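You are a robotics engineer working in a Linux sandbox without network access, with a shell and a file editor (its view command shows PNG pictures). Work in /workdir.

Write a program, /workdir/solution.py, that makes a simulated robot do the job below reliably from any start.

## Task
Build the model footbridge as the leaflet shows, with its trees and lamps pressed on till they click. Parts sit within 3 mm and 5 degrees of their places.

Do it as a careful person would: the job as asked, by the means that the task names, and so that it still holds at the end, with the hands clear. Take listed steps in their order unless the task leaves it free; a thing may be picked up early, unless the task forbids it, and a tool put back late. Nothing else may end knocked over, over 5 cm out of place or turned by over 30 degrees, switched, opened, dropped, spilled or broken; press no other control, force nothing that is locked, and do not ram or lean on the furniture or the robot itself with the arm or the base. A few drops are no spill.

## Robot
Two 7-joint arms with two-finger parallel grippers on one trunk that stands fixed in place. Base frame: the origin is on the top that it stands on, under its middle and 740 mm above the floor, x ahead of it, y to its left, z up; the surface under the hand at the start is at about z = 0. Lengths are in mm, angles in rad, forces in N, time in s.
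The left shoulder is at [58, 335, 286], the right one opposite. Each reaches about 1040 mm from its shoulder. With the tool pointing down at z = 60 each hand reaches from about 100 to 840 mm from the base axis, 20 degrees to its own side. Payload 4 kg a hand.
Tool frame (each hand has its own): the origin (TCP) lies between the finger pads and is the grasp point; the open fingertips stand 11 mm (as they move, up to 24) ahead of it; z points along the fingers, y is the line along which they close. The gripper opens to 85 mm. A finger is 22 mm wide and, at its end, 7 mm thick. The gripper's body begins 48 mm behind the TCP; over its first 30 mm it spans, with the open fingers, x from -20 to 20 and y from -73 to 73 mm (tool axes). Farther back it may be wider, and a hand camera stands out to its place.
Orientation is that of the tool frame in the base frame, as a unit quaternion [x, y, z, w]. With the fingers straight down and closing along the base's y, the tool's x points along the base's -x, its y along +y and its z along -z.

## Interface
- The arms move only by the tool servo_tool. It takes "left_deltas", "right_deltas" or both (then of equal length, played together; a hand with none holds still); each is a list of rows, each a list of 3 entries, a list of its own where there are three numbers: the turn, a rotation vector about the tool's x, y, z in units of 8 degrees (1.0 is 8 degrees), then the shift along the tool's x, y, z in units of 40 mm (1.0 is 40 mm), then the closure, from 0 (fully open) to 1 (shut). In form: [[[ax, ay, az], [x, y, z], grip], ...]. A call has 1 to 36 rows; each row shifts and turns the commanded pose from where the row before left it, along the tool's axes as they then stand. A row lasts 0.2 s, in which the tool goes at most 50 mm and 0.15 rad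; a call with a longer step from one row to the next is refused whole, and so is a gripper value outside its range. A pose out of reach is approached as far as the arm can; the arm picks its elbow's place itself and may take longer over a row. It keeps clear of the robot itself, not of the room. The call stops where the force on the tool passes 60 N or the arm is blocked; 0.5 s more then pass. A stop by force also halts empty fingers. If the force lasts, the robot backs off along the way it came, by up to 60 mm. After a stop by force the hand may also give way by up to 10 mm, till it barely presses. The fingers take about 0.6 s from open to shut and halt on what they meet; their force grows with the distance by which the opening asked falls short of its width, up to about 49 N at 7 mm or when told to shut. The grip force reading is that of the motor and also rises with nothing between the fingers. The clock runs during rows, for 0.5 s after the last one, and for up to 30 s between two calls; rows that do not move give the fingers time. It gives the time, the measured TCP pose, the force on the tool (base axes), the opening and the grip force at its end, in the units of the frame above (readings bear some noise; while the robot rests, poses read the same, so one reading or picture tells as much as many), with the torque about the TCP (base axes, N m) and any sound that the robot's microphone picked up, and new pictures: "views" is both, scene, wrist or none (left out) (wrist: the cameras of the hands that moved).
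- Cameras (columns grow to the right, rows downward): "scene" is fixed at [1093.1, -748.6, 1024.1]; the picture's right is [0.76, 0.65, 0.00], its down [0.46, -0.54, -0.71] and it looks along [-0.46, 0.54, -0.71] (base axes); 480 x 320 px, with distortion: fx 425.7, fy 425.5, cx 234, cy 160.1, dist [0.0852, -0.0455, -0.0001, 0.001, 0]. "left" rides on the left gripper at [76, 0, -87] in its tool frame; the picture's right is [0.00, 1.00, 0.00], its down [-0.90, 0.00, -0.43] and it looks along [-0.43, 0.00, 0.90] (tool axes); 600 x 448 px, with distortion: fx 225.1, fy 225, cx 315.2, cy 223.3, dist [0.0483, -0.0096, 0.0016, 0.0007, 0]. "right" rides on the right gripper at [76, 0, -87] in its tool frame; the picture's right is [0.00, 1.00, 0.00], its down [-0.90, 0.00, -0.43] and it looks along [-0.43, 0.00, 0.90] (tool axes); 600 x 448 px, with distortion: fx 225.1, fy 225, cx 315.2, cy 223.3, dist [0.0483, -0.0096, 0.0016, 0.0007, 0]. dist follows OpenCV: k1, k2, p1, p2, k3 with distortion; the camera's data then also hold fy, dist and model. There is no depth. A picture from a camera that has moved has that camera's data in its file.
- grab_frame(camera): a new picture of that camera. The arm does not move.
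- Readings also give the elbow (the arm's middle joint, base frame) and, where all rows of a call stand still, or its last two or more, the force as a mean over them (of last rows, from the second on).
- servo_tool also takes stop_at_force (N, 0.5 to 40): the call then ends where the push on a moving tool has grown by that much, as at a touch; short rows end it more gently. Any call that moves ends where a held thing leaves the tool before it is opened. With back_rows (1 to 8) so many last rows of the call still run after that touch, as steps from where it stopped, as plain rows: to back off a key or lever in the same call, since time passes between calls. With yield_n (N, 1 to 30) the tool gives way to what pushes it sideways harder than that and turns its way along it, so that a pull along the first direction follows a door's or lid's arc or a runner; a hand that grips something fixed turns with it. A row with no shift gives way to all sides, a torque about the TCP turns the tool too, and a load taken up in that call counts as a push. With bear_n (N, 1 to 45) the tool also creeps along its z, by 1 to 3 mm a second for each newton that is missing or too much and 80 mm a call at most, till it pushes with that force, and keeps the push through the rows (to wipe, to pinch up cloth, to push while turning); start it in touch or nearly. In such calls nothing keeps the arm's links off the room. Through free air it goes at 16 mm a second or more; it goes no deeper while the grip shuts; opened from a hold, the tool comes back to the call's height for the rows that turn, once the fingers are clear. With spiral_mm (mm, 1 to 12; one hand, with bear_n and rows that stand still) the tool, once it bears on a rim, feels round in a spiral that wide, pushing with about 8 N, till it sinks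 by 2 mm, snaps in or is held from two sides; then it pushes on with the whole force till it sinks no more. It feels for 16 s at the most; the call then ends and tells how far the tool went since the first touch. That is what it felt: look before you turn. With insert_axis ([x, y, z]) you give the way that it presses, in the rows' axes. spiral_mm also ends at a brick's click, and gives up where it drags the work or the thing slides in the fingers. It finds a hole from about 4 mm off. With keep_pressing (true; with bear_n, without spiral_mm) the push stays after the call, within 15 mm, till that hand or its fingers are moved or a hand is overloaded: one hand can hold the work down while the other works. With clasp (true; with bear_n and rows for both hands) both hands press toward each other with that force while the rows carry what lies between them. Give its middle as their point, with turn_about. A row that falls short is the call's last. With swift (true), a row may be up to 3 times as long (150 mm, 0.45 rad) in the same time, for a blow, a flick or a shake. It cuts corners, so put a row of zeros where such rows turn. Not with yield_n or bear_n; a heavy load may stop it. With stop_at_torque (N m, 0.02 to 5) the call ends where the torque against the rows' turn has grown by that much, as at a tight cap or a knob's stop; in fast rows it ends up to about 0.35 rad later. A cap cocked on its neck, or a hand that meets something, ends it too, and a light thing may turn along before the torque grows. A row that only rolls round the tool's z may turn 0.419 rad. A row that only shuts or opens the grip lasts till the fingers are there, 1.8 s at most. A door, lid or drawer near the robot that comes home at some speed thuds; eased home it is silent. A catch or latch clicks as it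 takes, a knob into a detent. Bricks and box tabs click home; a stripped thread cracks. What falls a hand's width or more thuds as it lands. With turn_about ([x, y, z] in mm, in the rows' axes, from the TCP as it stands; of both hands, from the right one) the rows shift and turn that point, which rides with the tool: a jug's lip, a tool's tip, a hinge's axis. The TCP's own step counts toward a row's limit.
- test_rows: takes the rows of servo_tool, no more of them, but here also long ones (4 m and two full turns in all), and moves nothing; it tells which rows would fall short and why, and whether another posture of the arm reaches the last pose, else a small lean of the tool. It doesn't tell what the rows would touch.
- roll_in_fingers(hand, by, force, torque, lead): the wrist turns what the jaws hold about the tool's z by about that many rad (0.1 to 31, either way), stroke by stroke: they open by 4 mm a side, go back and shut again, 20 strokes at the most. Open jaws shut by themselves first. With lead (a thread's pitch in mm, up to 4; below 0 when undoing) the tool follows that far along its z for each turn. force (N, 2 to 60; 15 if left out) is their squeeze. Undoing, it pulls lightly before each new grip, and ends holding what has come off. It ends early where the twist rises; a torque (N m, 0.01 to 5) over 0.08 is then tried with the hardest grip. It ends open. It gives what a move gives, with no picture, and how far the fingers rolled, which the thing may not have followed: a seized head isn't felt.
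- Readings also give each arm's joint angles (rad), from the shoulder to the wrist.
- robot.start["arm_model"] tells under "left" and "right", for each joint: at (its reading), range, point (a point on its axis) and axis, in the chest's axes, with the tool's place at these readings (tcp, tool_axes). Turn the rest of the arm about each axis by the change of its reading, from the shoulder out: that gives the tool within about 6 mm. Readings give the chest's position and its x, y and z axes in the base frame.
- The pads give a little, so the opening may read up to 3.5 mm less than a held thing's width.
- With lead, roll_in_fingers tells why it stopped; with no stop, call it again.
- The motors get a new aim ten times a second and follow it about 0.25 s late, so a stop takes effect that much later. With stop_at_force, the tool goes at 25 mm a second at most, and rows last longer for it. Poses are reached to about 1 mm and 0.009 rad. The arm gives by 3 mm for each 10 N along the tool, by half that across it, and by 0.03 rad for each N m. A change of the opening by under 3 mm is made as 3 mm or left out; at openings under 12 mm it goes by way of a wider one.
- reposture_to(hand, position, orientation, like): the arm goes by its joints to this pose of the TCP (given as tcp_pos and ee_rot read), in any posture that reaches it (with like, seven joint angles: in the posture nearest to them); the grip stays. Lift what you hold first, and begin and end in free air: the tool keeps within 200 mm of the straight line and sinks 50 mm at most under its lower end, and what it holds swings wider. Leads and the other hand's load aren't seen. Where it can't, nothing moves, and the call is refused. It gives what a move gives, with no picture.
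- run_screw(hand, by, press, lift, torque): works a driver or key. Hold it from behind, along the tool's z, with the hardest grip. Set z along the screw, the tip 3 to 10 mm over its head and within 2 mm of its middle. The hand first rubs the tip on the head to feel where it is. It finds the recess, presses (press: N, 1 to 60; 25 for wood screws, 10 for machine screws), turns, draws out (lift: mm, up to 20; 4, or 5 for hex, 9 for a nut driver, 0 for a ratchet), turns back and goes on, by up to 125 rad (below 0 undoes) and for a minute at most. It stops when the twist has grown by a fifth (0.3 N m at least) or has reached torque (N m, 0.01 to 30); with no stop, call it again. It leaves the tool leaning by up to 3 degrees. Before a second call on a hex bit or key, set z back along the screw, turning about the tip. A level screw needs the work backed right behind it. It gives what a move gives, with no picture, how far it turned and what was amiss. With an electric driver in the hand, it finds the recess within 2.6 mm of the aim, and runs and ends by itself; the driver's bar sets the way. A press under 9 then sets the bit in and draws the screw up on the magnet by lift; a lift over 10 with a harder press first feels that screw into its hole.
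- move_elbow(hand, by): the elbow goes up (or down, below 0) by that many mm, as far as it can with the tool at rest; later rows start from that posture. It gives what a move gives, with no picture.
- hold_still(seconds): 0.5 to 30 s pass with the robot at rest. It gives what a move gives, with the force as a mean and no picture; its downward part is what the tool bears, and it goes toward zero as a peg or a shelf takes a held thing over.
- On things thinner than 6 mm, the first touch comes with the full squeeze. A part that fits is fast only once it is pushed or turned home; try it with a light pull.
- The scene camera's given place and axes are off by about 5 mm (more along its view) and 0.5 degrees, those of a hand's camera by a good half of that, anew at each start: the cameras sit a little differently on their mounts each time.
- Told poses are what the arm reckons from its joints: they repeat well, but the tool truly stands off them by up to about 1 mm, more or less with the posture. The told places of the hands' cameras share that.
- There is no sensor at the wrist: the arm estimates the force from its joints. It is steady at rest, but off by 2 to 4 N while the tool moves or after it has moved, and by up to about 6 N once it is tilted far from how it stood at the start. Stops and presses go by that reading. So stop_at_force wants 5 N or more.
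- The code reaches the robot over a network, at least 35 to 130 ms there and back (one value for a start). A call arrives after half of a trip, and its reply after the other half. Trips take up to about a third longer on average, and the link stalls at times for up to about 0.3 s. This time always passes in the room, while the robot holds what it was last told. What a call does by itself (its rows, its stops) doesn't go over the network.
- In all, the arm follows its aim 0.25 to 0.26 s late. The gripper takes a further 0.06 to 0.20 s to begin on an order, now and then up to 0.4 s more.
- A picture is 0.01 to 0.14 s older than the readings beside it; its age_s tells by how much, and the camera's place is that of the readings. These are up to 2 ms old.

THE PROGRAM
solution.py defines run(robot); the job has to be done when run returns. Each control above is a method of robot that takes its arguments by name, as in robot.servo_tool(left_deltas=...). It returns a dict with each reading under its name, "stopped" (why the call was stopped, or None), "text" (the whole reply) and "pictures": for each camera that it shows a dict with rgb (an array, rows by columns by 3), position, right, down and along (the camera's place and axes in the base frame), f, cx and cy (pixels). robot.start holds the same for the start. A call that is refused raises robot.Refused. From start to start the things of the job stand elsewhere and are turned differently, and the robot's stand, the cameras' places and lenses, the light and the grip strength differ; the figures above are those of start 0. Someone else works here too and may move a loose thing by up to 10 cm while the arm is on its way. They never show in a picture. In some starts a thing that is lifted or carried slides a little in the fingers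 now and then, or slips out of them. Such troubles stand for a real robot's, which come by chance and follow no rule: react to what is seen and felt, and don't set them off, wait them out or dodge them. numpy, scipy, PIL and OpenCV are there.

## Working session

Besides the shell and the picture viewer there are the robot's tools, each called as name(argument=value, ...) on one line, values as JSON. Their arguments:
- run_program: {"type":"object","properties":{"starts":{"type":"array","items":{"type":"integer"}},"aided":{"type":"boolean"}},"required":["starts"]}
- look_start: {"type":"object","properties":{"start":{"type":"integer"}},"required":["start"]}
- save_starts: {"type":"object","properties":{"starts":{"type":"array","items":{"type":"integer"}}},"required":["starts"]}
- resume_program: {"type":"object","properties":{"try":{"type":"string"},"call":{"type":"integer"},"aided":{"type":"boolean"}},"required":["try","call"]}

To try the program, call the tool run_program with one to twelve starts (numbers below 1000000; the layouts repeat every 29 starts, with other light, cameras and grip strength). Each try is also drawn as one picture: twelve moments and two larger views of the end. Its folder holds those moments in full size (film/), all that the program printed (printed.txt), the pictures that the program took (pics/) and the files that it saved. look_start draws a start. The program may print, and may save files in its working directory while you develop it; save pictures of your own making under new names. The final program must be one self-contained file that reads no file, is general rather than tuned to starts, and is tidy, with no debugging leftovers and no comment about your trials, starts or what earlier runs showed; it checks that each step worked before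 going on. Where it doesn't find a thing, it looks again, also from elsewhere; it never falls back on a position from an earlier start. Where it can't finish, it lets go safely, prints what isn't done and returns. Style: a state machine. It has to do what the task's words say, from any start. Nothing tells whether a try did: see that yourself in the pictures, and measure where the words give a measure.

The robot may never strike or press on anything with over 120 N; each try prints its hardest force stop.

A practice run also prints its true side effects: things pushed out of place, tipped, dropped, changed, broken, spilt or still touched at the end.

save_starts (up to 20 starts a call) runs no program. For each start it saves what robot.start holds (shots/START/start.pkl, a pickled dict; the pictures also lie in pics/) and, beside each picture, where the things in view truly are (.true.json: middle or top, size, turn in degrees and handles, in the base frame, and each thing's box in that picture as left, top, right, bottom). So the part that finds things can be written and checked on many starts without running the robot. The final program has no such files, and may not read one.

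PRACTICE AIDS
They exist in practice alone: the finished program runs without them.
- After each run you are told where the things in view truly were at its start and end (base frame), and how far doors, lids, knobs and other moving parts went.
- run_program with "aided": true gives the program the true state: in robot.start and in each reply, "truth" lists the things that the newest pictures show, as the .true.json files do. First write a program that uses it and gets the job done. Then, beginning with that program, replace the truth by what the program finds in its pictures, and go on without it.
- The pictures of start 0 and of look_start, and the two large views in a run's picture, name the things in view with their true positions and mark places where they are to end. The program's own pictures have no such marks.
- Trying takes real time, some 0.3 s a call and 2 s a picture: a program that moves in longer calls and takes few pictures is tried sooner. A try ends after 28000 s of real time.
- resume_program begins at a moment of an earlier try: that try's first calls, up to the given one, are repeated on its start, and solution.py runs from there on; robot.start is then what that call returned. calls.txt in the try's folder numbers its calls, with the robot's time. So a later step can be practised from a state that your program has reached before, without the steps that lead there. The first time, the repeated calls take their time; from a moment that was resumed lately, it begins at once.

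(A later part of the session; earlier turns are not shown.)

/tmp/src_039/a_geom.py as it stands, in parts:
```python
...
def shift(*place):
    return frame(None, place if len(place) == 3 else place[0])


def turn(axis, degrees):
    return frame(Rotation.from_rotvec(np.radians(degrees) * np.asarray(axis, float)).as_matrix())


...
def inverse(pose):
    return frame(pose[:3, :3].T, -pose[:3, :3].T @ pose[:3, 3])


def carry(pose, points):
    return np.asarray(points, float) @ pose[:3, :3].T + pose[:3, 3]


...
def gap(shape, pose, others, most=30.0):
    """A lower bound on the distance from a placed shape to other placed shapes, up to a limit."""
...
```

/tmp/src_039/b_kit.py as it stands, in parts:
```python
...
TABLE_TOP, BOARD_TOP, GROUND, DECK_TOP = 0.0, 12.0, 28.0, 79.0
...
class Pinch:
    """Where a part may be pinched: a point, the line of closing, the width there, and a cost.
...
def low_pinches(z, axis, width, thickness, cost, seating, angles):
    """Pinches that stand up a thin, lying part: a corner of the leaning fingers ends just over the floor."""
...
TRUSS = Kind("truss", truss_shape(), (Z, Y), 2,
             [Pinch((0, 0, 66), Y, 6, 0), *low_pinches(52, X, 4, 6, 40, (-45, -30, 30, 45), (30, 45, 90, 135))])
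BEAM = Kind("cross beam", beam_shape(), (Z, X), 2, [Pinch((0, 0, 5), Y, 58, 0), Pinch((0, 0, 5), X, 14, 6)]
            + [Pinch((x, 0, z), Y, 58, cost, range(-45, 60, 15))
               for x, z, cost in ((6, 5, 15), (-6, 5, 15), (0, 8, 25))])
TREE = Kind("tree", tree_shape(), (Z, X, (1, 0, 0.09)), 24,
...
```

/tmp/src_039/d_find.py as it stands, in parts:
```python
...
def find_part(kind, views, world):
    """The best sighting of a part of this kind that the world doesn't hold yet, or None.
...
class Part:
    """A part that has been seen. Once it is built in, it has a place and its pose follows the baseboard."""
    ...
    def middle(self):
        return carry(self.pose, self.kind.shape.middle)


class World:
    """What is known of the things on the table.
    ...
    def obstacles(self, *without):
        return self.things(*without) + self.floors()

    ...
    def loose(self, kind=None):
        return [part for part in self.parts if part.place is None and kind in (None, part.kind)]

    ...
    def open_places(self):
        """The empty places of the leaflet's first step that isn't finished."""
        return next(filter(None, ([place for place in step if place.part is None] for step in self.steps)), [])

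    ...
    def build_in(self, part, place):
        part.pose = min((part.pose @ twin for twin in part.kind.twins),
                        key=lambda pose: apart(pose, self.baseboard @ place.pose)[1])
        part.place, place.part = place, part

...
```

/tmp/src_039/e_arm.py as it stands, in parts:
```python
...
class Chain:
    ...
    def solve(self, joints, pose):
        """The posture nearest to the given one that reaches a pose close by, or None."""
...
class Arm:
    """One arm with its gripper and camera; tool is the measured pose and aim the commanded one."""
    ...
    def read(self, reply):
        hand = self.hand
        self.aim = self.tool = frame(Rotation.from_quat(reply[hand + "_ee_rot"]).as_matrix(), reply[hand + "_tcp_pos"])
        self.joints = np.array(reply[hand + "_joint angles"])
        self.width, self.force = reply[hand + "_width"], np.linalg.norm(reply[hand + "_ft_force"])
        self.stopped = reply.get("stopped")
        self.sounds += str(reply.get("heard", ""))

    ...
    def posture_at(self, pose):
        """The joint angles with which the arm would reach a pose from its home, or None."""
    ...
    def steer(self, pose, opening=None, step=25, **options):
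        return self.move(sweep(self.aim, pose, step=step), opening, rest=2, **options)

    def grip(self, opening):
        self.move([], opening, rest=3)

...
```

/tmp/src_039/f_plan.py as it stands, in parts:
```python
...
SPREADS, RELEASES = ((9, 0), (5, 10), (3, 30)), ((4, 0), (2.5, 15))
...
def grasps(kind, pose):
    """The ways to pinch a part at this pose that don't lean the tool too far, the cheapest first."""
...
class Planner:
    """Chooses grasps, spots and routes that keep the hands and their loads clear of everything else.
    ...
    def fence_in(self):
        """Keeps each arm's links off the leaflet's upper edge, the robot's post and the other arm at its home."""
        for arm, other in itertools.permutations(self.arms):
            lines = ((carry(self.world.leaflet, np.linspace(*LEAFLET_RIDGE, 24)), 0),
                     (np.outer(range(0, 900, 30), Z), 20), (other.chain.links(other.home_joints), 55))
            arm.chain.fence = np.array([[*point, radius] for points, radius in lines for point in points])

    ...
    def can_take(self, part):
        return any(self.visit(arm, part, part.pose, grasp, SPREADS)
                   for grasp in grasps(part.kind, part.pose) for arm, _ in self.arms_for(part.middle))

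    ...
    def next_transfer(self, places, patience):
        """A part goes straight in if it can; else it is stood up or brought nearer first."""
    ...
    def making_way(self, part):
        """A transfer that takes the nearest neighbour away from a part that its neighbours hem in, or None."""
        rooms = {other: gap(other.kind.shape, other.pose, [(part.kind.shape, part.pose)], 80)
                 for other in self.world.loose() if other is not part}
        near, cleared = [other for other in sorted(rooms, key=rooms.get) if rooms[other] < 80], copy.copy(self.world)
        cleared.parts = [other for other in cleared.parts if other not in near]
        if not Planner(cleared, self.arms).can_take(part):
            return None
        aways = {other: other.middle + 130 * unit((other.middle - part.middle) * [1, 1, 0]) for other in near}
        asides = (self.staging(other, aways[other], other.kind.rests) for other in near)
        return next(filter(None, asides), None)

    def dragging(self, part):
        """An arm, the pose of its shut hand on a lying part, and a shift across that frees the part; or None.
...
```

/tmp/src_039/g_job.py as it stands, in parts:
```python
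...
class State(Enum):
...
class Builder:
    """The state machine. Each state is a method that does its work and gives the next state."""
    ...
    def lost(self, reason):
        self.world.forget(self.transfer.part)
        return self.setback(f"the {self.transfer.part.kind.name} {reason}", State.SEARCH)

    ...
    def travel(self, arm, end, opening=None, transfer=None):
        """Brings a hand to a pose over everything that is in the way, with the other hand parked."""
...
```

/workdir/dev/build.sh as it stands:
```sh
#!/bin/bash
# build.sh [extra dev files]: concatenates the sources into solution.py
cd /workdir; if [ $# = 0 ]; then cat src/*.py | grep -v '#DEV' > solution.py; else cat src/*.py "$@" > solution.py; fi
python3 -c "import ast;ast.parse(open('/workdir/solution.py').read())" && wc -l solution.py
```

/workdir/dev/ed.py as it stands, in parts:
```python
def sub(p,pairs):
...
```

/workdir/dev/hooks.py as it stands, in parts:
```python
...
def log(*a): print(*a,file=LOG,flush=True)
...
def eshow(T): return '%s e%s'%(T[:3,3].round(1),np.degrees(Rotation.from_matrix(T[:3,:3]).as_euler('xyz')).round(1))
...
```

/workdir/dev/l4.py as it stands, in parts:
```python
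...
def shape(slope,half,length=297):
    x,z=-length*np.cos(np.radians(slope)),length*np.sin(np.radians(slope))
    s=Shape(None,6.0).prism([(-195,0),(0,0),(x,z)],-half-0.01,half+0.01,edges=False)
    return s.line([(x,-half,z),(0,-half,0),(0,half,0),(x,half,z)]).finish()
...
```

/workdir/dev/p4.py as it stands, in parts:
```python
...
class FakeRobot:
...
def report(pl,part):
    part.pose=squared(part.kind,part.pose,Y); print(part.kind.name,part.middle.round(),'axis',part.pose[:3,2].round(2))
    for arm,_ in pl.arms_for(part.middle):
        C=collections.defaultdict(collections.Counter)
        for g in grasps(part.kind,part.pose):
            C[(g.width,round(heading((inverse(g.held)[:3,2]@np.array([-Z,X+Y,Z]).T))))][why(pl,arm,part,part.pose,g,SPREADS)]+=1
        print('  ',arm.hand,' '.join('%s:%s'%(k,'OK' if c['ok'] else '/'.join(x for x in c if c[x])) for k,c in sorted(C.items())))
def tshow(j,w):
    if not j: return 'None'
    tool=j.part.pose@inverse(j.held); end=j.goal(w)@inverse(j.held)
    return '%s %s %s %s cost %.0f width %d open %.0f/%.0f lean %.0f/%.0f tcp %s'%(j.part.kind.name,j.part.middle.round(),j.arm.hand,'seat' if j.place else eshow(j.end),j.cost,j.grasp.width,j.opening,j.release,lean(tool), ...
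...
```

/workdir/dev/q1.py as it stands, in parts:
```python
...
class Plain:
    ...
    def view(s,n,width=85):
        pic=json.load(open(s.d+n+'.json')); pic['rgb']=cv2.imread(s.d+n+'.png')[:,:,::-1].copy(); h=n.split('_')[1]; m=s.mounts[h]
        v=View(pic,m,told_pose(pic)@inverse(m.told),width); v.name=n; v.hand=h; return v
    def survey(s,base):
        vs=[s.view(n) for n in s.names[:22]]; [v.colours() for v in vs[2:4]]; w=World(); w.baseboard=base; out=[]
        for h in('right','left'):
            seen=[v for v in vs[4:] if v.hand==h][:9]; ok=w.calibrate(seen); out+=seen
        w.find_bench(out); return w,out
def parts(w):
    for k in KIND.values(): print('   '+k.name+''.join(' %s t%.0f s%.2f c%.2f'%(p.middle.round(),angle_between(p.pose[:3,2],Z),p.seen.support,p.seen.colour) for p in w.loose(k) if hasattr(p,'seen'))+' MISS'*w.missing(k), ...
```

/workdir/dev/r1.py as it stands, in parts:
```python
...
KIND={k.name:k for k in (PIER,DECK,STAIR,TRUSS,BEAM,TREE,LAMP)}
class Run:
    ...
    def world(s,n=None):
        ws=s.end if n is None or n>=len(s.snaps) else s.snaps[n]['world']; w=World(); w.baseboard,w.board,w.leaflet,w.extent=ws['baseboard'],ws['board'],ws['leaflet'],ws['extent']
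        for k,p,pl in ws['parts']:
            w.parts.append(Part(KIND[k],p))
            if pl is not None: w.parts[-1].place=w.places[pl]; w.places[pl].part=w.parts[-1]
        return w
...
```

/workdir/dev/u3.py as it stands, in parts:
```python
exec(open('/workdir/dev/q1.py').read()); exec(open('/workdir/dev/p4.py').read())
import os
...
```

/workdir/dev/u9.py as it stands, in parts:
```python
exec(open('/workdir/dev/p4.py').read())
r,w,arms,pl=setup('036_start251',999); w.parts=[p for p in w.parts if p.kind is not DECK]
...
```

```bash
cd /workdir && md5sum solution.py && ls runs/040_start265 | head; cat > /tmp/chk.py <<'EOF'
import numpy as np
# true end positions as told by the run: baseboard (x,y,turn), then kind:(x,y,z,turn)
D={262:((405,-120,90),"d404,-120,72,-90 p405,-15,52,-90 s405,37,54,-90 t382,-119,111,-90 p405,-225,52,-90 s405,-276,54,90 t427,-120,111,-90 b405,-120,149,-91 b404,-49,149,89 b405,-190,149,-91 l458,-290,70,0 r352,40,73,0 l458,50,70,0 r352,-280,73,0"),
263:((455,-70,90),"d456,-70,72,90 p455,35,52,90 s455,87,54,-90 t478,-70,111,-90 p455,-176,52,-90 s455,-227,54,90 t434,-70,111,-90 b456,-140,149,-90 b456,-1,149,-90 b456,-70,149,-90 l508,-240,70,0 r402,-230,73,0 l508,100,70,0 r402,90,73,0"),
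264:((455,-70,90),"d455,-70,72,90 p454,35,52,-90 s455,87,54,-90 t477,-69,111,-90 p455,-175,52,90 s454,-227,54,90 t433,-70,111,-90 b455,1,149,92 b455,-139,149,91 b455,-70,149,-89 l508,100,70,0 r401,-230,73,0 l507,-240,70,0 r402,90,73,0"),
266:((446,-68,89),"d446,-68,72,89 p445,-172,52,89 s445,-224,54,89 t468,-69,111,-91 p447,38,52,89 s448,89,54,-90 t424,-67,111,-91 b446,-68,149,88 b447,3,149,-92 b446,-137,149,88 l497,-238,70,0 r395,93,73,0 l501,102,70,0 r391,-227,73,0"),
267:((454,-70,90),"d455,-69,72,90 p455,-175,52,-90 s454,87,54,-90 t477,-69,111,-90 p454,35,52,90 s455,-227,54,90 t432,-70,111,-90 b455,-69,149,91 b454,-139,149,91 b455,1,149,91 l507,-240,70,0 r401,-230,73,0 l507,100,70,0 r401,90,73,0"),
268:((454,-70,90),"d455,-69,72,90 p454,-175,52,90 s454,-227,54,90 t477,-69,111,-90 p455,35,52,90 s454,87,54,-90 t432,-69,111,-90 b455,1,149,-89 b455,-70,149,-90 b455,-139,149,-90 l507,-240,70,0 r402,90,73,0 l508,100,70,0 r401,-230,73,0"),
269:((455,-120,90),"d455,-120,72,90 p455,-15,52,-90 s456,37,54,-90 t433,-119,111,-90 p455,-225,52,90 s455,-277,54,90 t478,-119,111,-90 b455,-189,149,-91 b455,-119,149,-91 b456,-49,149,89 l508,-290,70,0 r402,-280,73,0 l508,50,70,0 r402,40,73,0"),
270:((460,-107,-84.5),"d461,-108,72,95 p471,-212,52,96 s445,49,54,-84 t439,-110,111,-85 p451,-3,52,95 s475,-264,54,95 t483,-106,111,-85 b461,-107,149,-86 b468,-177,149,-86 b455,-38,149,94 l424,-282,70,0 r498,57,73,0 l391,57,70,0 r529,-261,73,0"),
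271:((455,-70,90),"d455,-70,72,90 p454,35,52,-90 s455,-227,54,90 t477,-69,111,-90 p455,-175,52,-90 s454,87,54,-90 t433,-70,111,-90 b455,-69,149,91 b454,1,149,91 b456,-139,149,-89 l507,100,70,0 r401,90,73,0 l508,-240,70,0 r402,-230,73,0"),
272:((371,-12,135),"d371,-12,72,135 p297,62,52,135 s259,99,54,-45 t355,-27,111,-45 p446,-86,52,-45 s482,-122,54,135 t387,4,111,-45 b421,-61,149,-45 b321,38,149,-45 b371,-11,149,-45 l529,-94,70,0 r220,63,73,0 l287,146,70,0 r447,-162,73,0"),
273:((455,-70,90),"d455,-71,72,90 p455,35,52,90 s455,-227,54,90 t477,-70,111,-90 p455,-175,52,90 s454,87,54,-90 t433,-70,111,-90 b455,-140,149,90 b455,-70,149,-90 b455,-1,149,90 l508,-240,70,0 r402,-230,73,0 l507,100,70,0 r402,90,73,0")}
G=dict(d=[(0,0,72)],p=[(105,0,52),(-105,0,52)],s=[(157,0,54),(-157,0,54)],t=[(0,22.3,111),(0,-22.3,111)],b=[(0,0,149),(70,0,149),(-70,0,149)],r=[(160,53,73),(-160,53,73)],l=[(170,-53,70),(-170,-53,70)])
for n,((bx,by,a),s) in D.items():
    c,sn=np.cos(np.radians(a)),np.sin(np.radians(a)); e=[];g=[]
    for t in s.split():
        x,y,z,h=map(float,t[1:].split(',')); p=np.array([c*(x-bx)+sn*(y-by),-sn*(x-bx)+c*(y-by),z])
        e.append(min(np.linalg.norm(p-q) for q in G[t[0]]))
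        if t[0] not in 'lr': g.append(abs((h-a+90)%180-90))
    print(n,len(e),'worst %.1f mm %.1f deg'%(max(e),max(g)))
EOF
python3 /tmp/chk.py
```

```text
4b457d0610def3247c84aca9f6b0e3ed  solution.py
calls.txt
film
film.png
pics
printed.txt
solution.py
262 14 worst 1.4 mm 1.0 deg
263 14 worst 1.4 mm 0.0 deg
264 14 worst 1.0 mm 2.0 deg
266 14 worst 2.0 mm 1.0 deg
267 14 worst 1.4 mm 1.0 deg
268 14 worst 1.4 mm 1.0 deg
269 14 worst 1.4 mm 1.0 deg
270 14 worst 1.8 mm 1.5 deg
271 14 worst 1.4 mm 1.0 deg
272 14 worst 1.3 mm 0.0 deg
273 14 worst 1.0 mm 0.0 deg
```

View /workdir/runs/040_start265/film.png

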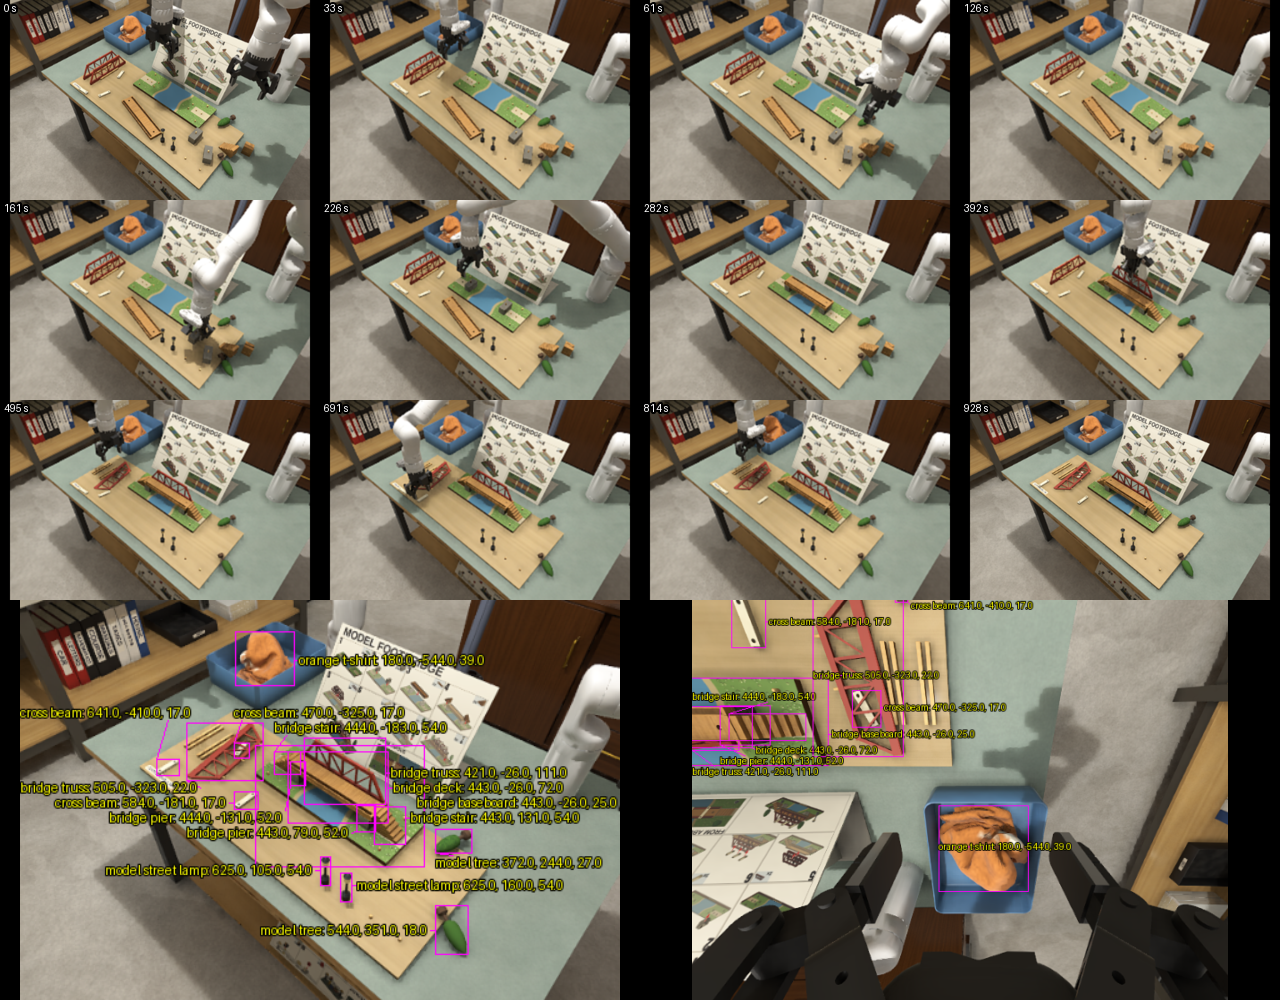

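View /workdir/runs/040_start272/film.png

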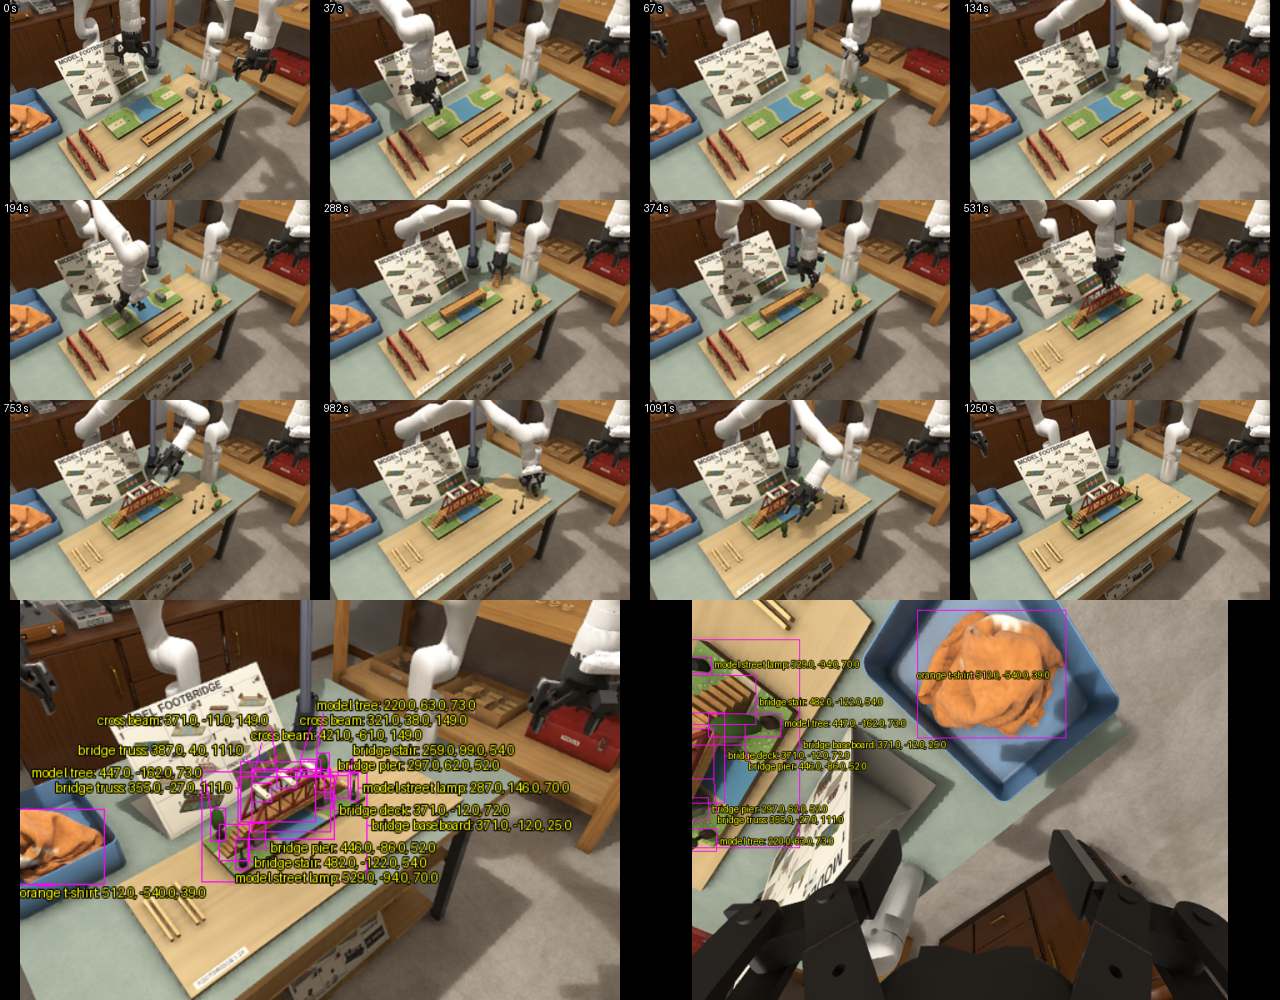

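```bash
cd /workdir && cat dev/q1.py | head -40; ls runs/040_start265/pics | tail -6; ls runs/040_start265/pics | wc -l
```

```text
exec(open('/workdir/dev/r1.py').read())
import json,os
# views of a plain run, from its pics/ folder
class Plain:
    def __init__(s,name):
        s.d='/workdir/runs/'+name+'/pics/'; s.names=sorted((os.path.basename(f)[:-4] for f in glob.glob(s.d+'*.png') if 'scene' not in f),key=lambda n:int(n.split('_')[0]))
        st=pickle.load(open('/workdir/shots/0/start.pkl','rb')); s.mounts={}
        for h in('left','right'):
            tool=frame(Rotation.from_quat(st[h+'_ee_rot']).as_matrix(),st[h+'_tcp_pos']); s.mounts[h]=Mount(st['pictures'][h],tool)
    def view(s,n,width=85):
        pic=json.load(open(s.d+n+'.json')); pic['rgb']=cv2.imread(s.d+n+'.png')[:,:,::-1].copy(); h=n.split('_')[1]; m=s.mounts[h]
        v=View(pic,m,told_pose(pic)@inverse(m.told),width); v.name=n; v.hand=h; return v
    def survey(s,base):
        vs=[s.view(n) for n in s.names[:22]]; [v.colours() for v in vs[2:4]]; w=World(); w.baseboard=base; out=[]
        for h in('right','left'):
            seen=[v for v in vs[4:] if v.hand==h][:9]; ok=w.calibrate(seen); out+=seen
        w.find_bench(out); return w,out
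def parts(w):
    for k in KIND.values(): print('   '+k.name+''.join(' %s t%.0f s%.2f c%.2f'%(p.middle.round(),angle_between(p.pose[:3,2],Z),p.seen.support,p.seen.colour) for p in w.loose(k) if hasattr(p,'seen'))+' MISS'*w.missing(k),flush=True)
488_right.json
488_right.png
491_right.json
491_right.png
494_right.json
494_right.png
212
```

```bash
cd /workdir && cat > dev/u12.py <<'EOF'
exec(open('/workdir/dev/q1.py').read())
P=Plain('040_start265'); w,vs=P.survey(shift(412,-20,28)@turn(Z,90)); print(eshow(w.baseboard),eshow(w.board),eshow(w.leaflet))
w.baseboard=shift(443.3,-26,28)@turn(Z,90)
for pl in w.places[:5]+[q for q in w.steps[3] if (w.baseboard@q.pose)[0,3]<443]: 
    p=Part(pl.kind,w.baseboard@pl.pose); w.parts.append(p); w.build_in(p,pl)
for x,y,h in ((470,-325,-69),(584,-181,-90),(641,-410,90)): w.parts.append(Part(BEAM,shift(x,y,12)@turn(Z,h)))
views=[P.view(n) for n in P.names[-9:]]
seen=find_part(TRUSS,views,w); print(eshow(seen.pose),seen.support,carry(seen.pose,TRUSS.shape.middle))
pickle.dump((w.baseboard,w.board,w.leaflet,w.extent,[(p.kind.name,p.pose,w.places.index(p.place) if p.place else None) for p in w.parts]+[('truss',seen.pose,None)]),open('/tmp/w265.pkl','wb'))
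EOF
python3 dev/u12.py; cat > dev/u13.py <<'EOF'
exec(open('/workdir/dev/p4.py').read())
def load():
    w=World(); w.baseboard,w.board,w.leaflet,w.extent,ps=pickle.load(open('/tmp/w265.pkl','rb'))
    for k,p,pl in ps:
        w.parts.append(Part(KIND[k],p))
        if pl is not None: w.parts[-1].place=w.places[pl]; w.places[pl].part=w.parts[-1]
    arms=[Arm(FakeRobot(265),h) for h in('right','left')]
    for a in arms: a.aim=a.tool=a.home; a.joints=a.chain.solve(a.home_joints,a.home)
    pl=Planner(w,arms); pl.fence_in(); return w,arms,pl
w,arms,pl=load(); t=w.loose(TRUSS)[0]; report(pl,t); pl.patience=4
print('making way',tshow(pl.making_way(t),w)); p=pl.dragging(t); print('drag',p and (p[0].hand,eshow(p[1]),p[2]))
for b in w.loose(BEAM): print(b.middle,gap(b.kind.shape,b.pose,[(t.kind.shape,t.pose)],80),pl.can_take(b))
EOF
python3 dev/u13.py
```

```text
[412.21 -19.13  28.  ] e[-0.   -0.01 89.84] [525.06 -69.11  12.  ] e[ 0.   -0.   89.96] [300.53 -47.03   0.  ] e[ 0.   -0.    0.82]
[ 509.86 -364.77   21.32] e[  89.24   -3.13 -173.13] 0.595308452804113 [ 504.79 -322.42   21.89]
truss [ 505. -322.   22.] axis [-0.12  0.99  0.01]
   right (4, -135):floor/cross beam (4, -90):floor/cross beam (4, -45):cross beam/floor/pier (4, -30):floor
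   left (4, -135):ik (4, -90):ik (4, -45):cross beam/floor/pier (4, -30):floor
making way cross beam [ 641. -410.   16.] right [ 639.66 -424.01   11.98] e[ 0.  0. 90.] cost 48 width 58 open 76/66 lean 0/0 tcp [ 0.  0. 22.]
drag None
[ 470.  -325.    16.5] -0.31622567607701413 False
[ 584.  -181.    16.5] 80 True
[ 641.  -410.    16.5] 50.1095325481952 True
```

```bash
cd /workdir && python3 - <<'EOF'
exec(open('/workdir/dev/ed.py').read())
sub('src/b_kit.py',[('''             [Pinch((0, 0, 66), Y, 6, 0), *low_pinches(52, X, 4, 6, 40, (-45, -30, 30, 45), (30, 45, 90, 135))])
''','''             [Pinch((0, 0, 66), Y, 6, 0), *low_pinches(52, X, 4, 6, 40, (-45, -30, 30, 45), (30, 45, 90, 135))]
             + [Pinch((x * end, 1.45, z), Z, width, 50 + x / 2, (), (0,)) for end in (-1, 1)
                for x, z, width in ((15, 71.5, 9), (54, 71.5, 9), (24.2, 8.5, 17), (63.2, 8.5, 17))])
''')])
sub('src/f_plan.py',[('''                 for other in self.world.loose() if other is not part}
''','''                 for other in self.world.loose() if other is not part and self.can_take(other)}
''')])
EOF
cat >> dev/u13.py <<'EOF'
for g in grasps(TRUSS,t.pose):
    if g.width>8: print(g.width,inverse(g.held)[:3,3].round(),[why(pl,a,t,t.pose,g,SPREADS) for a in arms]) if g.cost>74 else None
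t0=time.time(); print(tshow(pl.next_transfer(w.open_places(),1) or pl.next_transfer(w.open_places(),4),w),time.time()-t0)
EOF
python3 dev/u13.py | awk '!s[$0]++'
```

```text
truss [ 505. -322.   22.] axis [-0.12  0.99  0.01]
   right (4, -135):floor/cross beam (4, -90):floor/cross beam (4, -45):cross beam/floor/pier (4, -30):floor (9, -90):OK (17, -90):OK
   left (4, -135):ik (4, -90):ik (4, -45):cross beam/floor/pier (4, -30):floor (9, -90):ik (17, -90):ik
making way cross beam [ 641. -410.   16.] right [ 639.66 -424.01   11.98] e[ 0.  0. 90.] cost 48 width 58 open 76/66 lean 0/0 tcp [ 0.  0. 22.]
drag None
[ 470.  -325.    16.5] -0.31622567607701413 False
[ 584.  -181.    16.5] 80 True
[ 641.  -410.    16.5] 50.1095325481952 True
9 [-54.  15.  72.] ['floor', 'ik']
9 [54. 15. 72.] ['spread', 'ik']
17 [-63.  15.   8.] ['floor', 'ik']
17 [63. 15.  8.] ['floor', 'ik']
9 [-15.  23.  72.] ['ok', 'ik']
9 [15. 23. 72.] ['cross beam', 'ik']
9 [-54.  20.  72.] ['spread', 'ik']
9 [54. 20. 72.] ['spread', 'ik']
17 [-24.  23.   8.] ['floor', 'ik']
17 [24. 23.  8.] ['floor', 'ik']
17 [-63.  20.   8.] ['floor', 'ik']
17 [63. 20.  8.] ['floor', 'ik']
9 [-54.  23.  72.] ['ok', 'ik']
9 [54. 23. 72.] ['ok', 'ik']
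17 [-63.  23.   8.] ['floor', 'ik']
17 [63. 23.  8.] ['ok', 'ik']
truss [ 505. -322.   22.] right [ 638.04 -149.83   14.99] e[ 90.   0. 180.] cost 156 width 9 open 15/17 lean 3/0 tcp [-15.  23.  72.] 3.1890718936920166
```

```bash
cd /workdir && cat > dev/x_truss.py <<'EOF'

# ---- stress test: lets a truss fall onto a cross beam
World.open_places=lambda self: next(filter(None,([p for p in self.steps[i] if p.part is None] for i in (0,1,3))),[])
Builder.inspect=lambda self: State.FINISH
old_carry=Builder.carry; LEFT=[1]
def carry_(self):
    j=self.transfer; arm=j.arm; w=self.world; rng=w.random
    if j.place and j.part.kind is TRUSS and LEFT[0] and w.steps[3][0].part is not w.steps[3][1].part:
        LEFT[0]-=1; obstacles=w.obstacles(j.part)
        for _ in range(600):
            b=w.loose(BEAM)[rng.integers(3)]; foot=shift(*b.middle[:2],BOARD_TOP)@turn(Z,rng.uniform(0,360))@shift(rng.normal(0,15),rng.uniform(38,58),0)
            pose=foot@shift(0,0,4)@turn(X,28); flat=foot@shift(0,0,12)@turn(X,90)
            if gap(TRUSS.shape,pose,obstacles,3)>1.5 and gap(TRUSS.shape,shift(0,0,2)@flat,obstacles,3)>0.5 and np.all(np.abs(carry(inverse(w.board)@flat,TRUSS.shape.corners)[:,:2])<(400,175)):
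                end=pose@inverse(j.held)
                if arm.posture_at(end) is not None and self.travel(arm,shift(0,0,40)@end,transfer=j):
                    arm.steer(end,step=5,stop_at_force=9); arm.grip(40); j.part.pose=pose; arm.steer(arm.aim@shift(0,0,-70),step=15); print('laid truss'); log('  DROPPED')
                    return self.lost('slipped out')
    return old_carry(self)
Builder.carry=carry_
EOF
awk 'length>120' src/*.py; dev/build.sh dev/hooks.py dev/x_truss.py
```

```text
2600 solution.py
```

run_program(starts=[265,264,269])

```text
start 265: the program ran to its end; ended at 534 s after 289 calls; force stops 0; side effects: none; picture: runs/041_start265/film.png
truly, at the start (base frame, mm): bridge baseboard middle [412.0, -20.0, 25.0], turned 90.0 degrees; bridge deck middle [598.0, -48.0, 20.0], turned -104.0 degrees; bridge pier middle [525.0, 195.0, 36.0], turned 90.0 degrees; bridge stair middle [484.0, 321.0, 38.0], turned 81.0 degrees; bridge truss middle [505.0, -380.0, 55.0], turned -180.0 degrees; bridge pier middle [562.0, 279.0, 36.0], turned 118.0 degrees; bridge stair middle [417.0, 375.0, 26.0], turned 10.0 degrees; bridge truss middle [505.0, -435.0, 55.0], turned -180.0 degrees; cross beam middle [470.0, -325.0, 17.0], turned -70.0 degrees; cross beam middle [618.0, -277.0, 17.0], turned -105.0 degrees; cross beam middle [673.0, -370.0, 17.0], turned 4.0 degrees; model street lamp middle [625.0, 105.0, 54.0], turned 90.0 degrees; model tree middle [371.0, 244.0, 27.0], turned -107.0 degrees; model street lamp middle [625.0, 160.0, 54.0], turned 90.0 degrees; model tree middle [544.0, 351.0, 18.0], turned 65.0 degrees; bridge project board middle [525.0, -70.0, 11.0], turned 90.0 degrees
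truly, at the end (base frame, mm): bridge baseboard middle [422.0, -24.0, 25.0], turned 92.0 degrees; bridge deck middle [423.0, -25.0, 72.0], turned -88.0 degrees; bridge pier middle [419.0, 81.0, 52.0], turned 92.0 degrees; bridge stair middle [484.0, 321.0, 38.0], turned 81.0 degrees; bridge truss middle [445.0, -23.0, 111.0], turned -88.0 degrees; bridge pier middle [426.0, -129.0, 52.0], turned 92.0 degrees; bridge stair middle [417.0, 375.0, 26.0], turned 10.0 degrees; bridge truss middle [401.0, -25.0, 111.0], turned -88.0 degrees; cross beam middle [470.0, -325.0, 17.0], turned -69.0 degrees; cross beam middle [618.0, -277.0, 17.0], turned -105.0 degrees; cross beam middle [673.0, -370.0, 17.0], turned 4.0 degrees; model street lamp middle [625.0, 105.0, 54.0], turned 90.0 degrees; model tree middle [372.0, 244.0, 27.0], turned -107.0 degrees; model street lamp middle [625.0, 160.0, 54.0], turned 90.0 degrees; model tree middle [544.0, 351.0, 18.0], turned 66.0 degrees; orange t-shirt middle [180.0, -544.0, 39.0], its own corners (two of the hem, then the upper outer ends) [[185.0, -463.0, 6.0], [203.0, -539.0, 5.0], [82.0, -560.0, 5.0], [253.0, -483.0, 7.0]], the middle of its top edge [127.0, -636.0, 6.0], 17% lying open
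laid truss
Setback: the truss slipped out
Setback: the truss slid in the fingers
Setback: the truss slid in the fingers
Setback: the truss stood on a rim
Setback: the truss slid in the fingers
Setback: the truss slid in the fingers
Not in place: stair, stair, cross beam, cross beam, cross beam, tree, tree, lamp, lamp
views 66 calls 170 cpu 108

start 264: the program ran to its end; ended at 436 s after 228 calls; force stops 0; side effects: none; picture: runs/041_start264/film.png
truly, at the start (base frame, mm): bridge baseboard middle [455.0, -70.0, 25.0], turned 90.0 degrees; bridge deck middle [610.0, -70.0, 20.0], turned 90.0 degrees; bridge pier middle [493.0, 209.0, 36.0], turned -77.0 degrees; bridge stair middle [399.0, 333.0, 38.0], turned -54.0 degrees; bridge truss middle [505.0, -380.0, 55.0], turned -180.0 degrees; bridge pier middle [482.0, 286.0, 36.0], turned -168.0 degrees; bridge stair middle [465.0, 366.0, 26.0], turned -84.0 degrees; bridge truss middle [505.0, -435.0, 55.0], turned -180.0 degrees; cross beam middle [550.0, -190.0, 17.0], turned 4.0 degrees; cross beam middle [679.0, -314.0, 17.0], turned 60.0 degrees; cross beam middle [599.0, -300.0, 17.0], turned -96.0 degrees; model street lamp middle [625.0, 105.0, 54.0], turned 90.0 degrees; model tree middle [657.0, 314.0, 27.0], turned 147.0 degrees; model street lamp middle [625.0, 160.0, 54.0], turned 90.0 degrees; model tree middle [371.0, 260.0, 27.0], turned 96.0 degrees; bridge leaflet middle [200.0, -24.0, 133.0], turned 81.0 degrees
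truly, at the end (base frame, mm): bridge baseboard middle [455.0, -70.0, 25.0], turned 90.0 degrees; bridge deck middle [456.0, -70.0, 72.0], turned 90.0 degrees; bridge pier middle [455.0, 35.0, 52.0], turned -90.0 degrees; bridge stair middle [399.0, 333.0, 38.0], turned -54.0 degrees; bridge truss middle [478.0, -70.0, 111.0], turned -90.0 degrees; bridge pier middle [455.0, -175.0, 52.0], turned 90.0 degrees; bridge stair middle [465.0, 366.0, 26.0], turned -84.0 degrees; bridge truss middle [433.0, -70.0, 111.0], turned -90.0 degrees; cross beam middle [550.0, -190.0, 17.0], turned 4.0 degrees; cross beam middle [679.0, -314.0, 17.0], turned 60.0 degrees; cross beam middle [599.0, -300.0, 17.0], turned -96.0 degrees; model street lamp middle [625.0, 105.0, 54.0], turned 90.0 degrees; model tree middle [657.0, 314.0, 27.0], turned 147.0 degrees; model street lamp middle [625.0, 160.0, 54.0], turned 90.0 degrees; model tree middle [371.0, 260.0, 27.0], turned 96.0 degrees; orange t-shirt middle [180.0, -544.0, 39.0], its own corners (two of the hem, then the upper outer ends) [[185.0, -463.0, 6.0], [203.0, -539.0, 5.0], [82.0, -560.0, 5.0], [253.0, -483.0, 7.0]], the middle of its top edge [127.0, -636.0, 6.0], 17% lying open
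laid truss
Setback: the truss slipped out
Not in place: stair, stair, cross beam, cross beam, cross beam, tree, tree, lamp, lamp
views 54 calls 130 cpu 106

start 269: the program ran to its end; ended at 517 s after 257 calls; force stops 0; side effects: none; picture: runs/041_start269/film.png
truly, at the start (base frame, mm): bridge baseboard middle [455.0, -120.0, 25.0], turned 90.0 degrees; bridge deck middle [610.0, -120.0, 20.0], turned 90.0 degrees; bridge pier middle [511.0, 159.0, 36.0], turned -43.0 degrees; bridge stair middle [344.0, 269.0, 26.0], turned 86.0 degrees; bridge truss middle [505.0, -430.0, 55.0], turned 180.0 degrees; bridge pier middle [508.0, 248.0, 36.0], turned 63.0 degrees; bridge stair middle [658.0, 291.0, 35.0], turned 125.0 degrees; bridge truss middle [505.0, -485.0, 55.0], turned 180.0 degrees; cross beam middle [376.0, -347.0, 17.0], turned -101.0 degrees; cross beam middle [568.0, -352.0, 17.0], turned 146.0 degrees; cross beam middle [643.0, -385.0, 17.0], turned -44.0 degrees; model street lamp middle [625.0, 55.0, 54.0], turned 90.0 degrees; model tree middle [498.0, 373.0, 15.0], turned 29.0 degrees; model street lamp middle [625.0, 110.0, 54.0], turned 90.0 degrees; model tree middle [571.0, 306.0, 20.0], turned 154.0 degrees; bridge project board middle [525.0, -120.0, 11.0], turned 90.0 degrees
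truly, at the end (base frame, mm): bridge baseboard middle [455.0, -120.0, 25.0], turned 90.0 degrees; bridge deck middle [454.0, -119.0, 72.0], turned 90.0 degrees; bridge pier middle [455.0, -14.0, 52.0], turned -90.0 degrees; bridge stair middle [344.0, 269.0, 26.0], turned 86.0 degrees; bridge truss middle [432.0, -119.0, 111.0], turned -90.0 degrees; bridge pier middle [455.0, -224.0, 52.0], turned 90.0 degrees; bridge stair middle [658.0, 291.0, 35.0], turned 125.0 degrees; bridge truss middle [476.0, -119.0, 111.0], turned -90.0 degrees; cross beam middle [376.0, -347.0, 17.0], turned -101.0 degrees; cross beam middle [568.0, -352.0, 17.0], turned 146.0 degrees; cross beam middle [643.0, -385.0, 17.0], turned -44.0 degrees; model street lamp middle [625.0, 55.0, 54.0], turned 90.0 degrees; model tree middle [498.0, 373.0, 15.0], turned 29.0 degrees; model street lamp middle [625.0, 110.0, 54.0], turned 90.0 degrees; model tree middle [572.0, 307.0, 20.0], turned 152.0 degrees; orange t-shirt middle [180.0, -594.0, 39.0], its own corners (two of the hem, then the upper outer ends) [[185.0, -513.0, 6.0], [203.0, -589.0, 5.0], [82.0, -610.0, 5.0], [253.0, -533.0, 7.0]], the middle of its top edge [127.0, -686.0, 6.0], 17% lying open
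laid truss
Setback: the truss slipped out
Setback: the truss was missed
Not in place: stair, stair, cross beam, cross beam, cross beam, tree, tree, lamp, lamp
views 61 calls 145 cpu 130
```

```bash
cd /workdir && for r in 265 264 269; do echo == $r; sed -n '/DROPPED/,$p' runs/041_start$r/log.txt | grep "plan\|part truss\|refit truss\|SETBACK\|hold:" | cut -c1-175 | head -14; done
```

```text
== 265
  SETBACK the truss slipped out
  part truss [ 472.1 -306.9   23.8] [78.2 -0.  34.4] 0.59 c0.99
  plan truss [ 472. -307.   24.] right place 6 cost 186 width 4 open 14/12 lean 48/30 cam 124/1 tcp in part [ 0.   20.17 70.52]
  hold: from planned [ 0.25  0.17 -0.09] r[-0.08 -0.24  0.05] support 0.56
  hold: from planned [1.73 0.22 2.68] r[ 0.03 -1.23 -0.03] support 0.54
  SETBACK the truss slid in the fingers
  hold: from planned [2.05 0.17 2.76] r[-0.03 -1.5   0.  ] support 0.67
  refit truss [-249.  -19.  -14.] e[ 78.    0.1 -57.5] support 0.6
  plan truss [ 473. -307.   23.] right place 6 cost 187 width 4 open 14/12 lean 48/30 cam 124/2 tcp in part [ 0.   20.17 70.52]
  hold: from planned [ 0.46  0.29 -0.39] r[ 0.05 -0.06  0.28] support 0.55
  hold: from planned [ 0.85  0.19 -0.01] r[ 0.01 -2.05  0.02] support 0.53
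  SETBACK the truss slid in the fingers
  hold: from planned [0.84 0.2  0.04] r[ 0.02 -1.98  0.04] support 0.54
  SETBACK the truss stood on a rim
== 264
  SETBACK the truss slipped out
  part truss [ 579.3 -301.9   24.1] [89.   0.1 41.7] 0.64 c0.99
  plan truss [ 579. -302.   24.] right place [658.9 -71.9  15. ] e[ 90.    0.  -30.1] cost 156 width 9 open 15/17 lean 1/0 cam 42/-30 tcp in part [-15.    22.94  71.5 ]
  hold: from planned [-0.04  0.61 -0.43] r[ 0.53 -0.01  0.09] support 0.55
  hold: from planned [-0.    0.42 -0.33] r[ 0.39 -0.06 -0.06] support 0.56
  refit truss [  -0.8 -203.8  -14. ] e[  88.6    0.3 -120.1] support 0.65
  plan truss [ 638. -109.   15.] right place 6 cost 183 width 4 open 14/12 lean 58/30 cam 60/-0 tcp in part [ 0.   20.17 70.52]
  hold: from planned [ 1.19 -0.02  0.46] r[ 0.1  -0.65 -0.15] support 0.72
  hold: from planned [ 1.04 -0.1   0.41] r[-0.01 -0.61 -0.09] support 0.59
  refit truss [ -0.1 -22.8  40.1] e[ -0.1   0.  180. ] support 0.62
== 269
  SETBACK the truss slipped out
  part truss [ 568.8 -344.8   23.6] [ 88.6  -0.4 -96.3] 0.65 c0.98
  plan truss [ 569. -345.   24.] right place [ 659.3 -166.5   15. ] e[ 90.    0.  -30.1] cost 157 width 9 open 15/17 lean 1/0 cam -96/-30 tcp in part [-15.    22.94  71.5 ]
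  SETBACK the truss was missed
  part truss [ 573.5 -345.3   24.6] [ 81.2  -0.1 -97. ] 0.65 c0.99
  plan truss [ 573. -345.   25.] right place [ 659.1 -240.4   15. ] e[  90.     0.  -150.1] cost 162 width 4 open 14/12 lean 36/45 cam 173/120 tcp in part [ 0.   23.47 67.12]
  hold: from planned [-0.04 -0.06  0.19] r[ 0.03 -0.22  0.02] support 0.73
  hold: from planned [-0.01 -0.08  0.16] r[-0.01 -0.25  0.02] support 0.75
  refit truss [-119.6 -205.2  -13.1] e[ 90.    0.1 120.2] support 0.78
  plan truss [ 638. -204.   15.] right place 6 cost 183 width 4 open 14/12 lean 60/30 cam -60/-0 tcp in part [ 0.   20.17 70.52]
  hold: from planned [ 0.41 -0.04  0.31] r[-0.08 -0.99  0.29] support 0.72
  hold: from planned [ 0.25 -0.13  0.25] r[-0.13 -0.94  0.17] support 0.56
  refit truss [  1.1 -21.2  40.1] e[  -0.2   -0.  -179.9] support 0.66
```

```bash
cd /workdir && dev/build.sh && grep -n "DEV\|open(\|pickle\|debug\|stress" solution.py; awk 'length>120' solution.py; cp solution.py /tmp/solution_042.py; cp -r src /tmp/src_042; md5sum solution.py; diff /tmp/solution_040.py solution.py
```

```text
2495 solution.py
4991fcf4bac52ae4eed19a71604306a4  solution.py
518c518,520
<              [Pinch((0, 0, 66), Y, 6, 0), *low_pinches(52, X, 4, 6, 40, (-45, -30, 30, 45), (30, 45, 90, 135))])
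---
>              [Pinch((0, 0, 66), Y, 6, 0), *low_pinches(52, X, 4, 6, 40, (-45, -30, 30, 45), (30, 45, 90, 135))]
>              + [Pinch((x * end, 1.45, z), Z, width, 50 + x / 2, (), (0,)) for end in (-1, 1)
>                 for x, z, width in ((15, 71.5, 9), (54, 71.5, 9), (24.2, 8.5, 17), (63.2, 8.5, 17))])
1918c1920
<                  for other in self.world.loose() if other is not part}
---
>                  for other in self.world.loose() if other is not part and self.can_take(other)}
```

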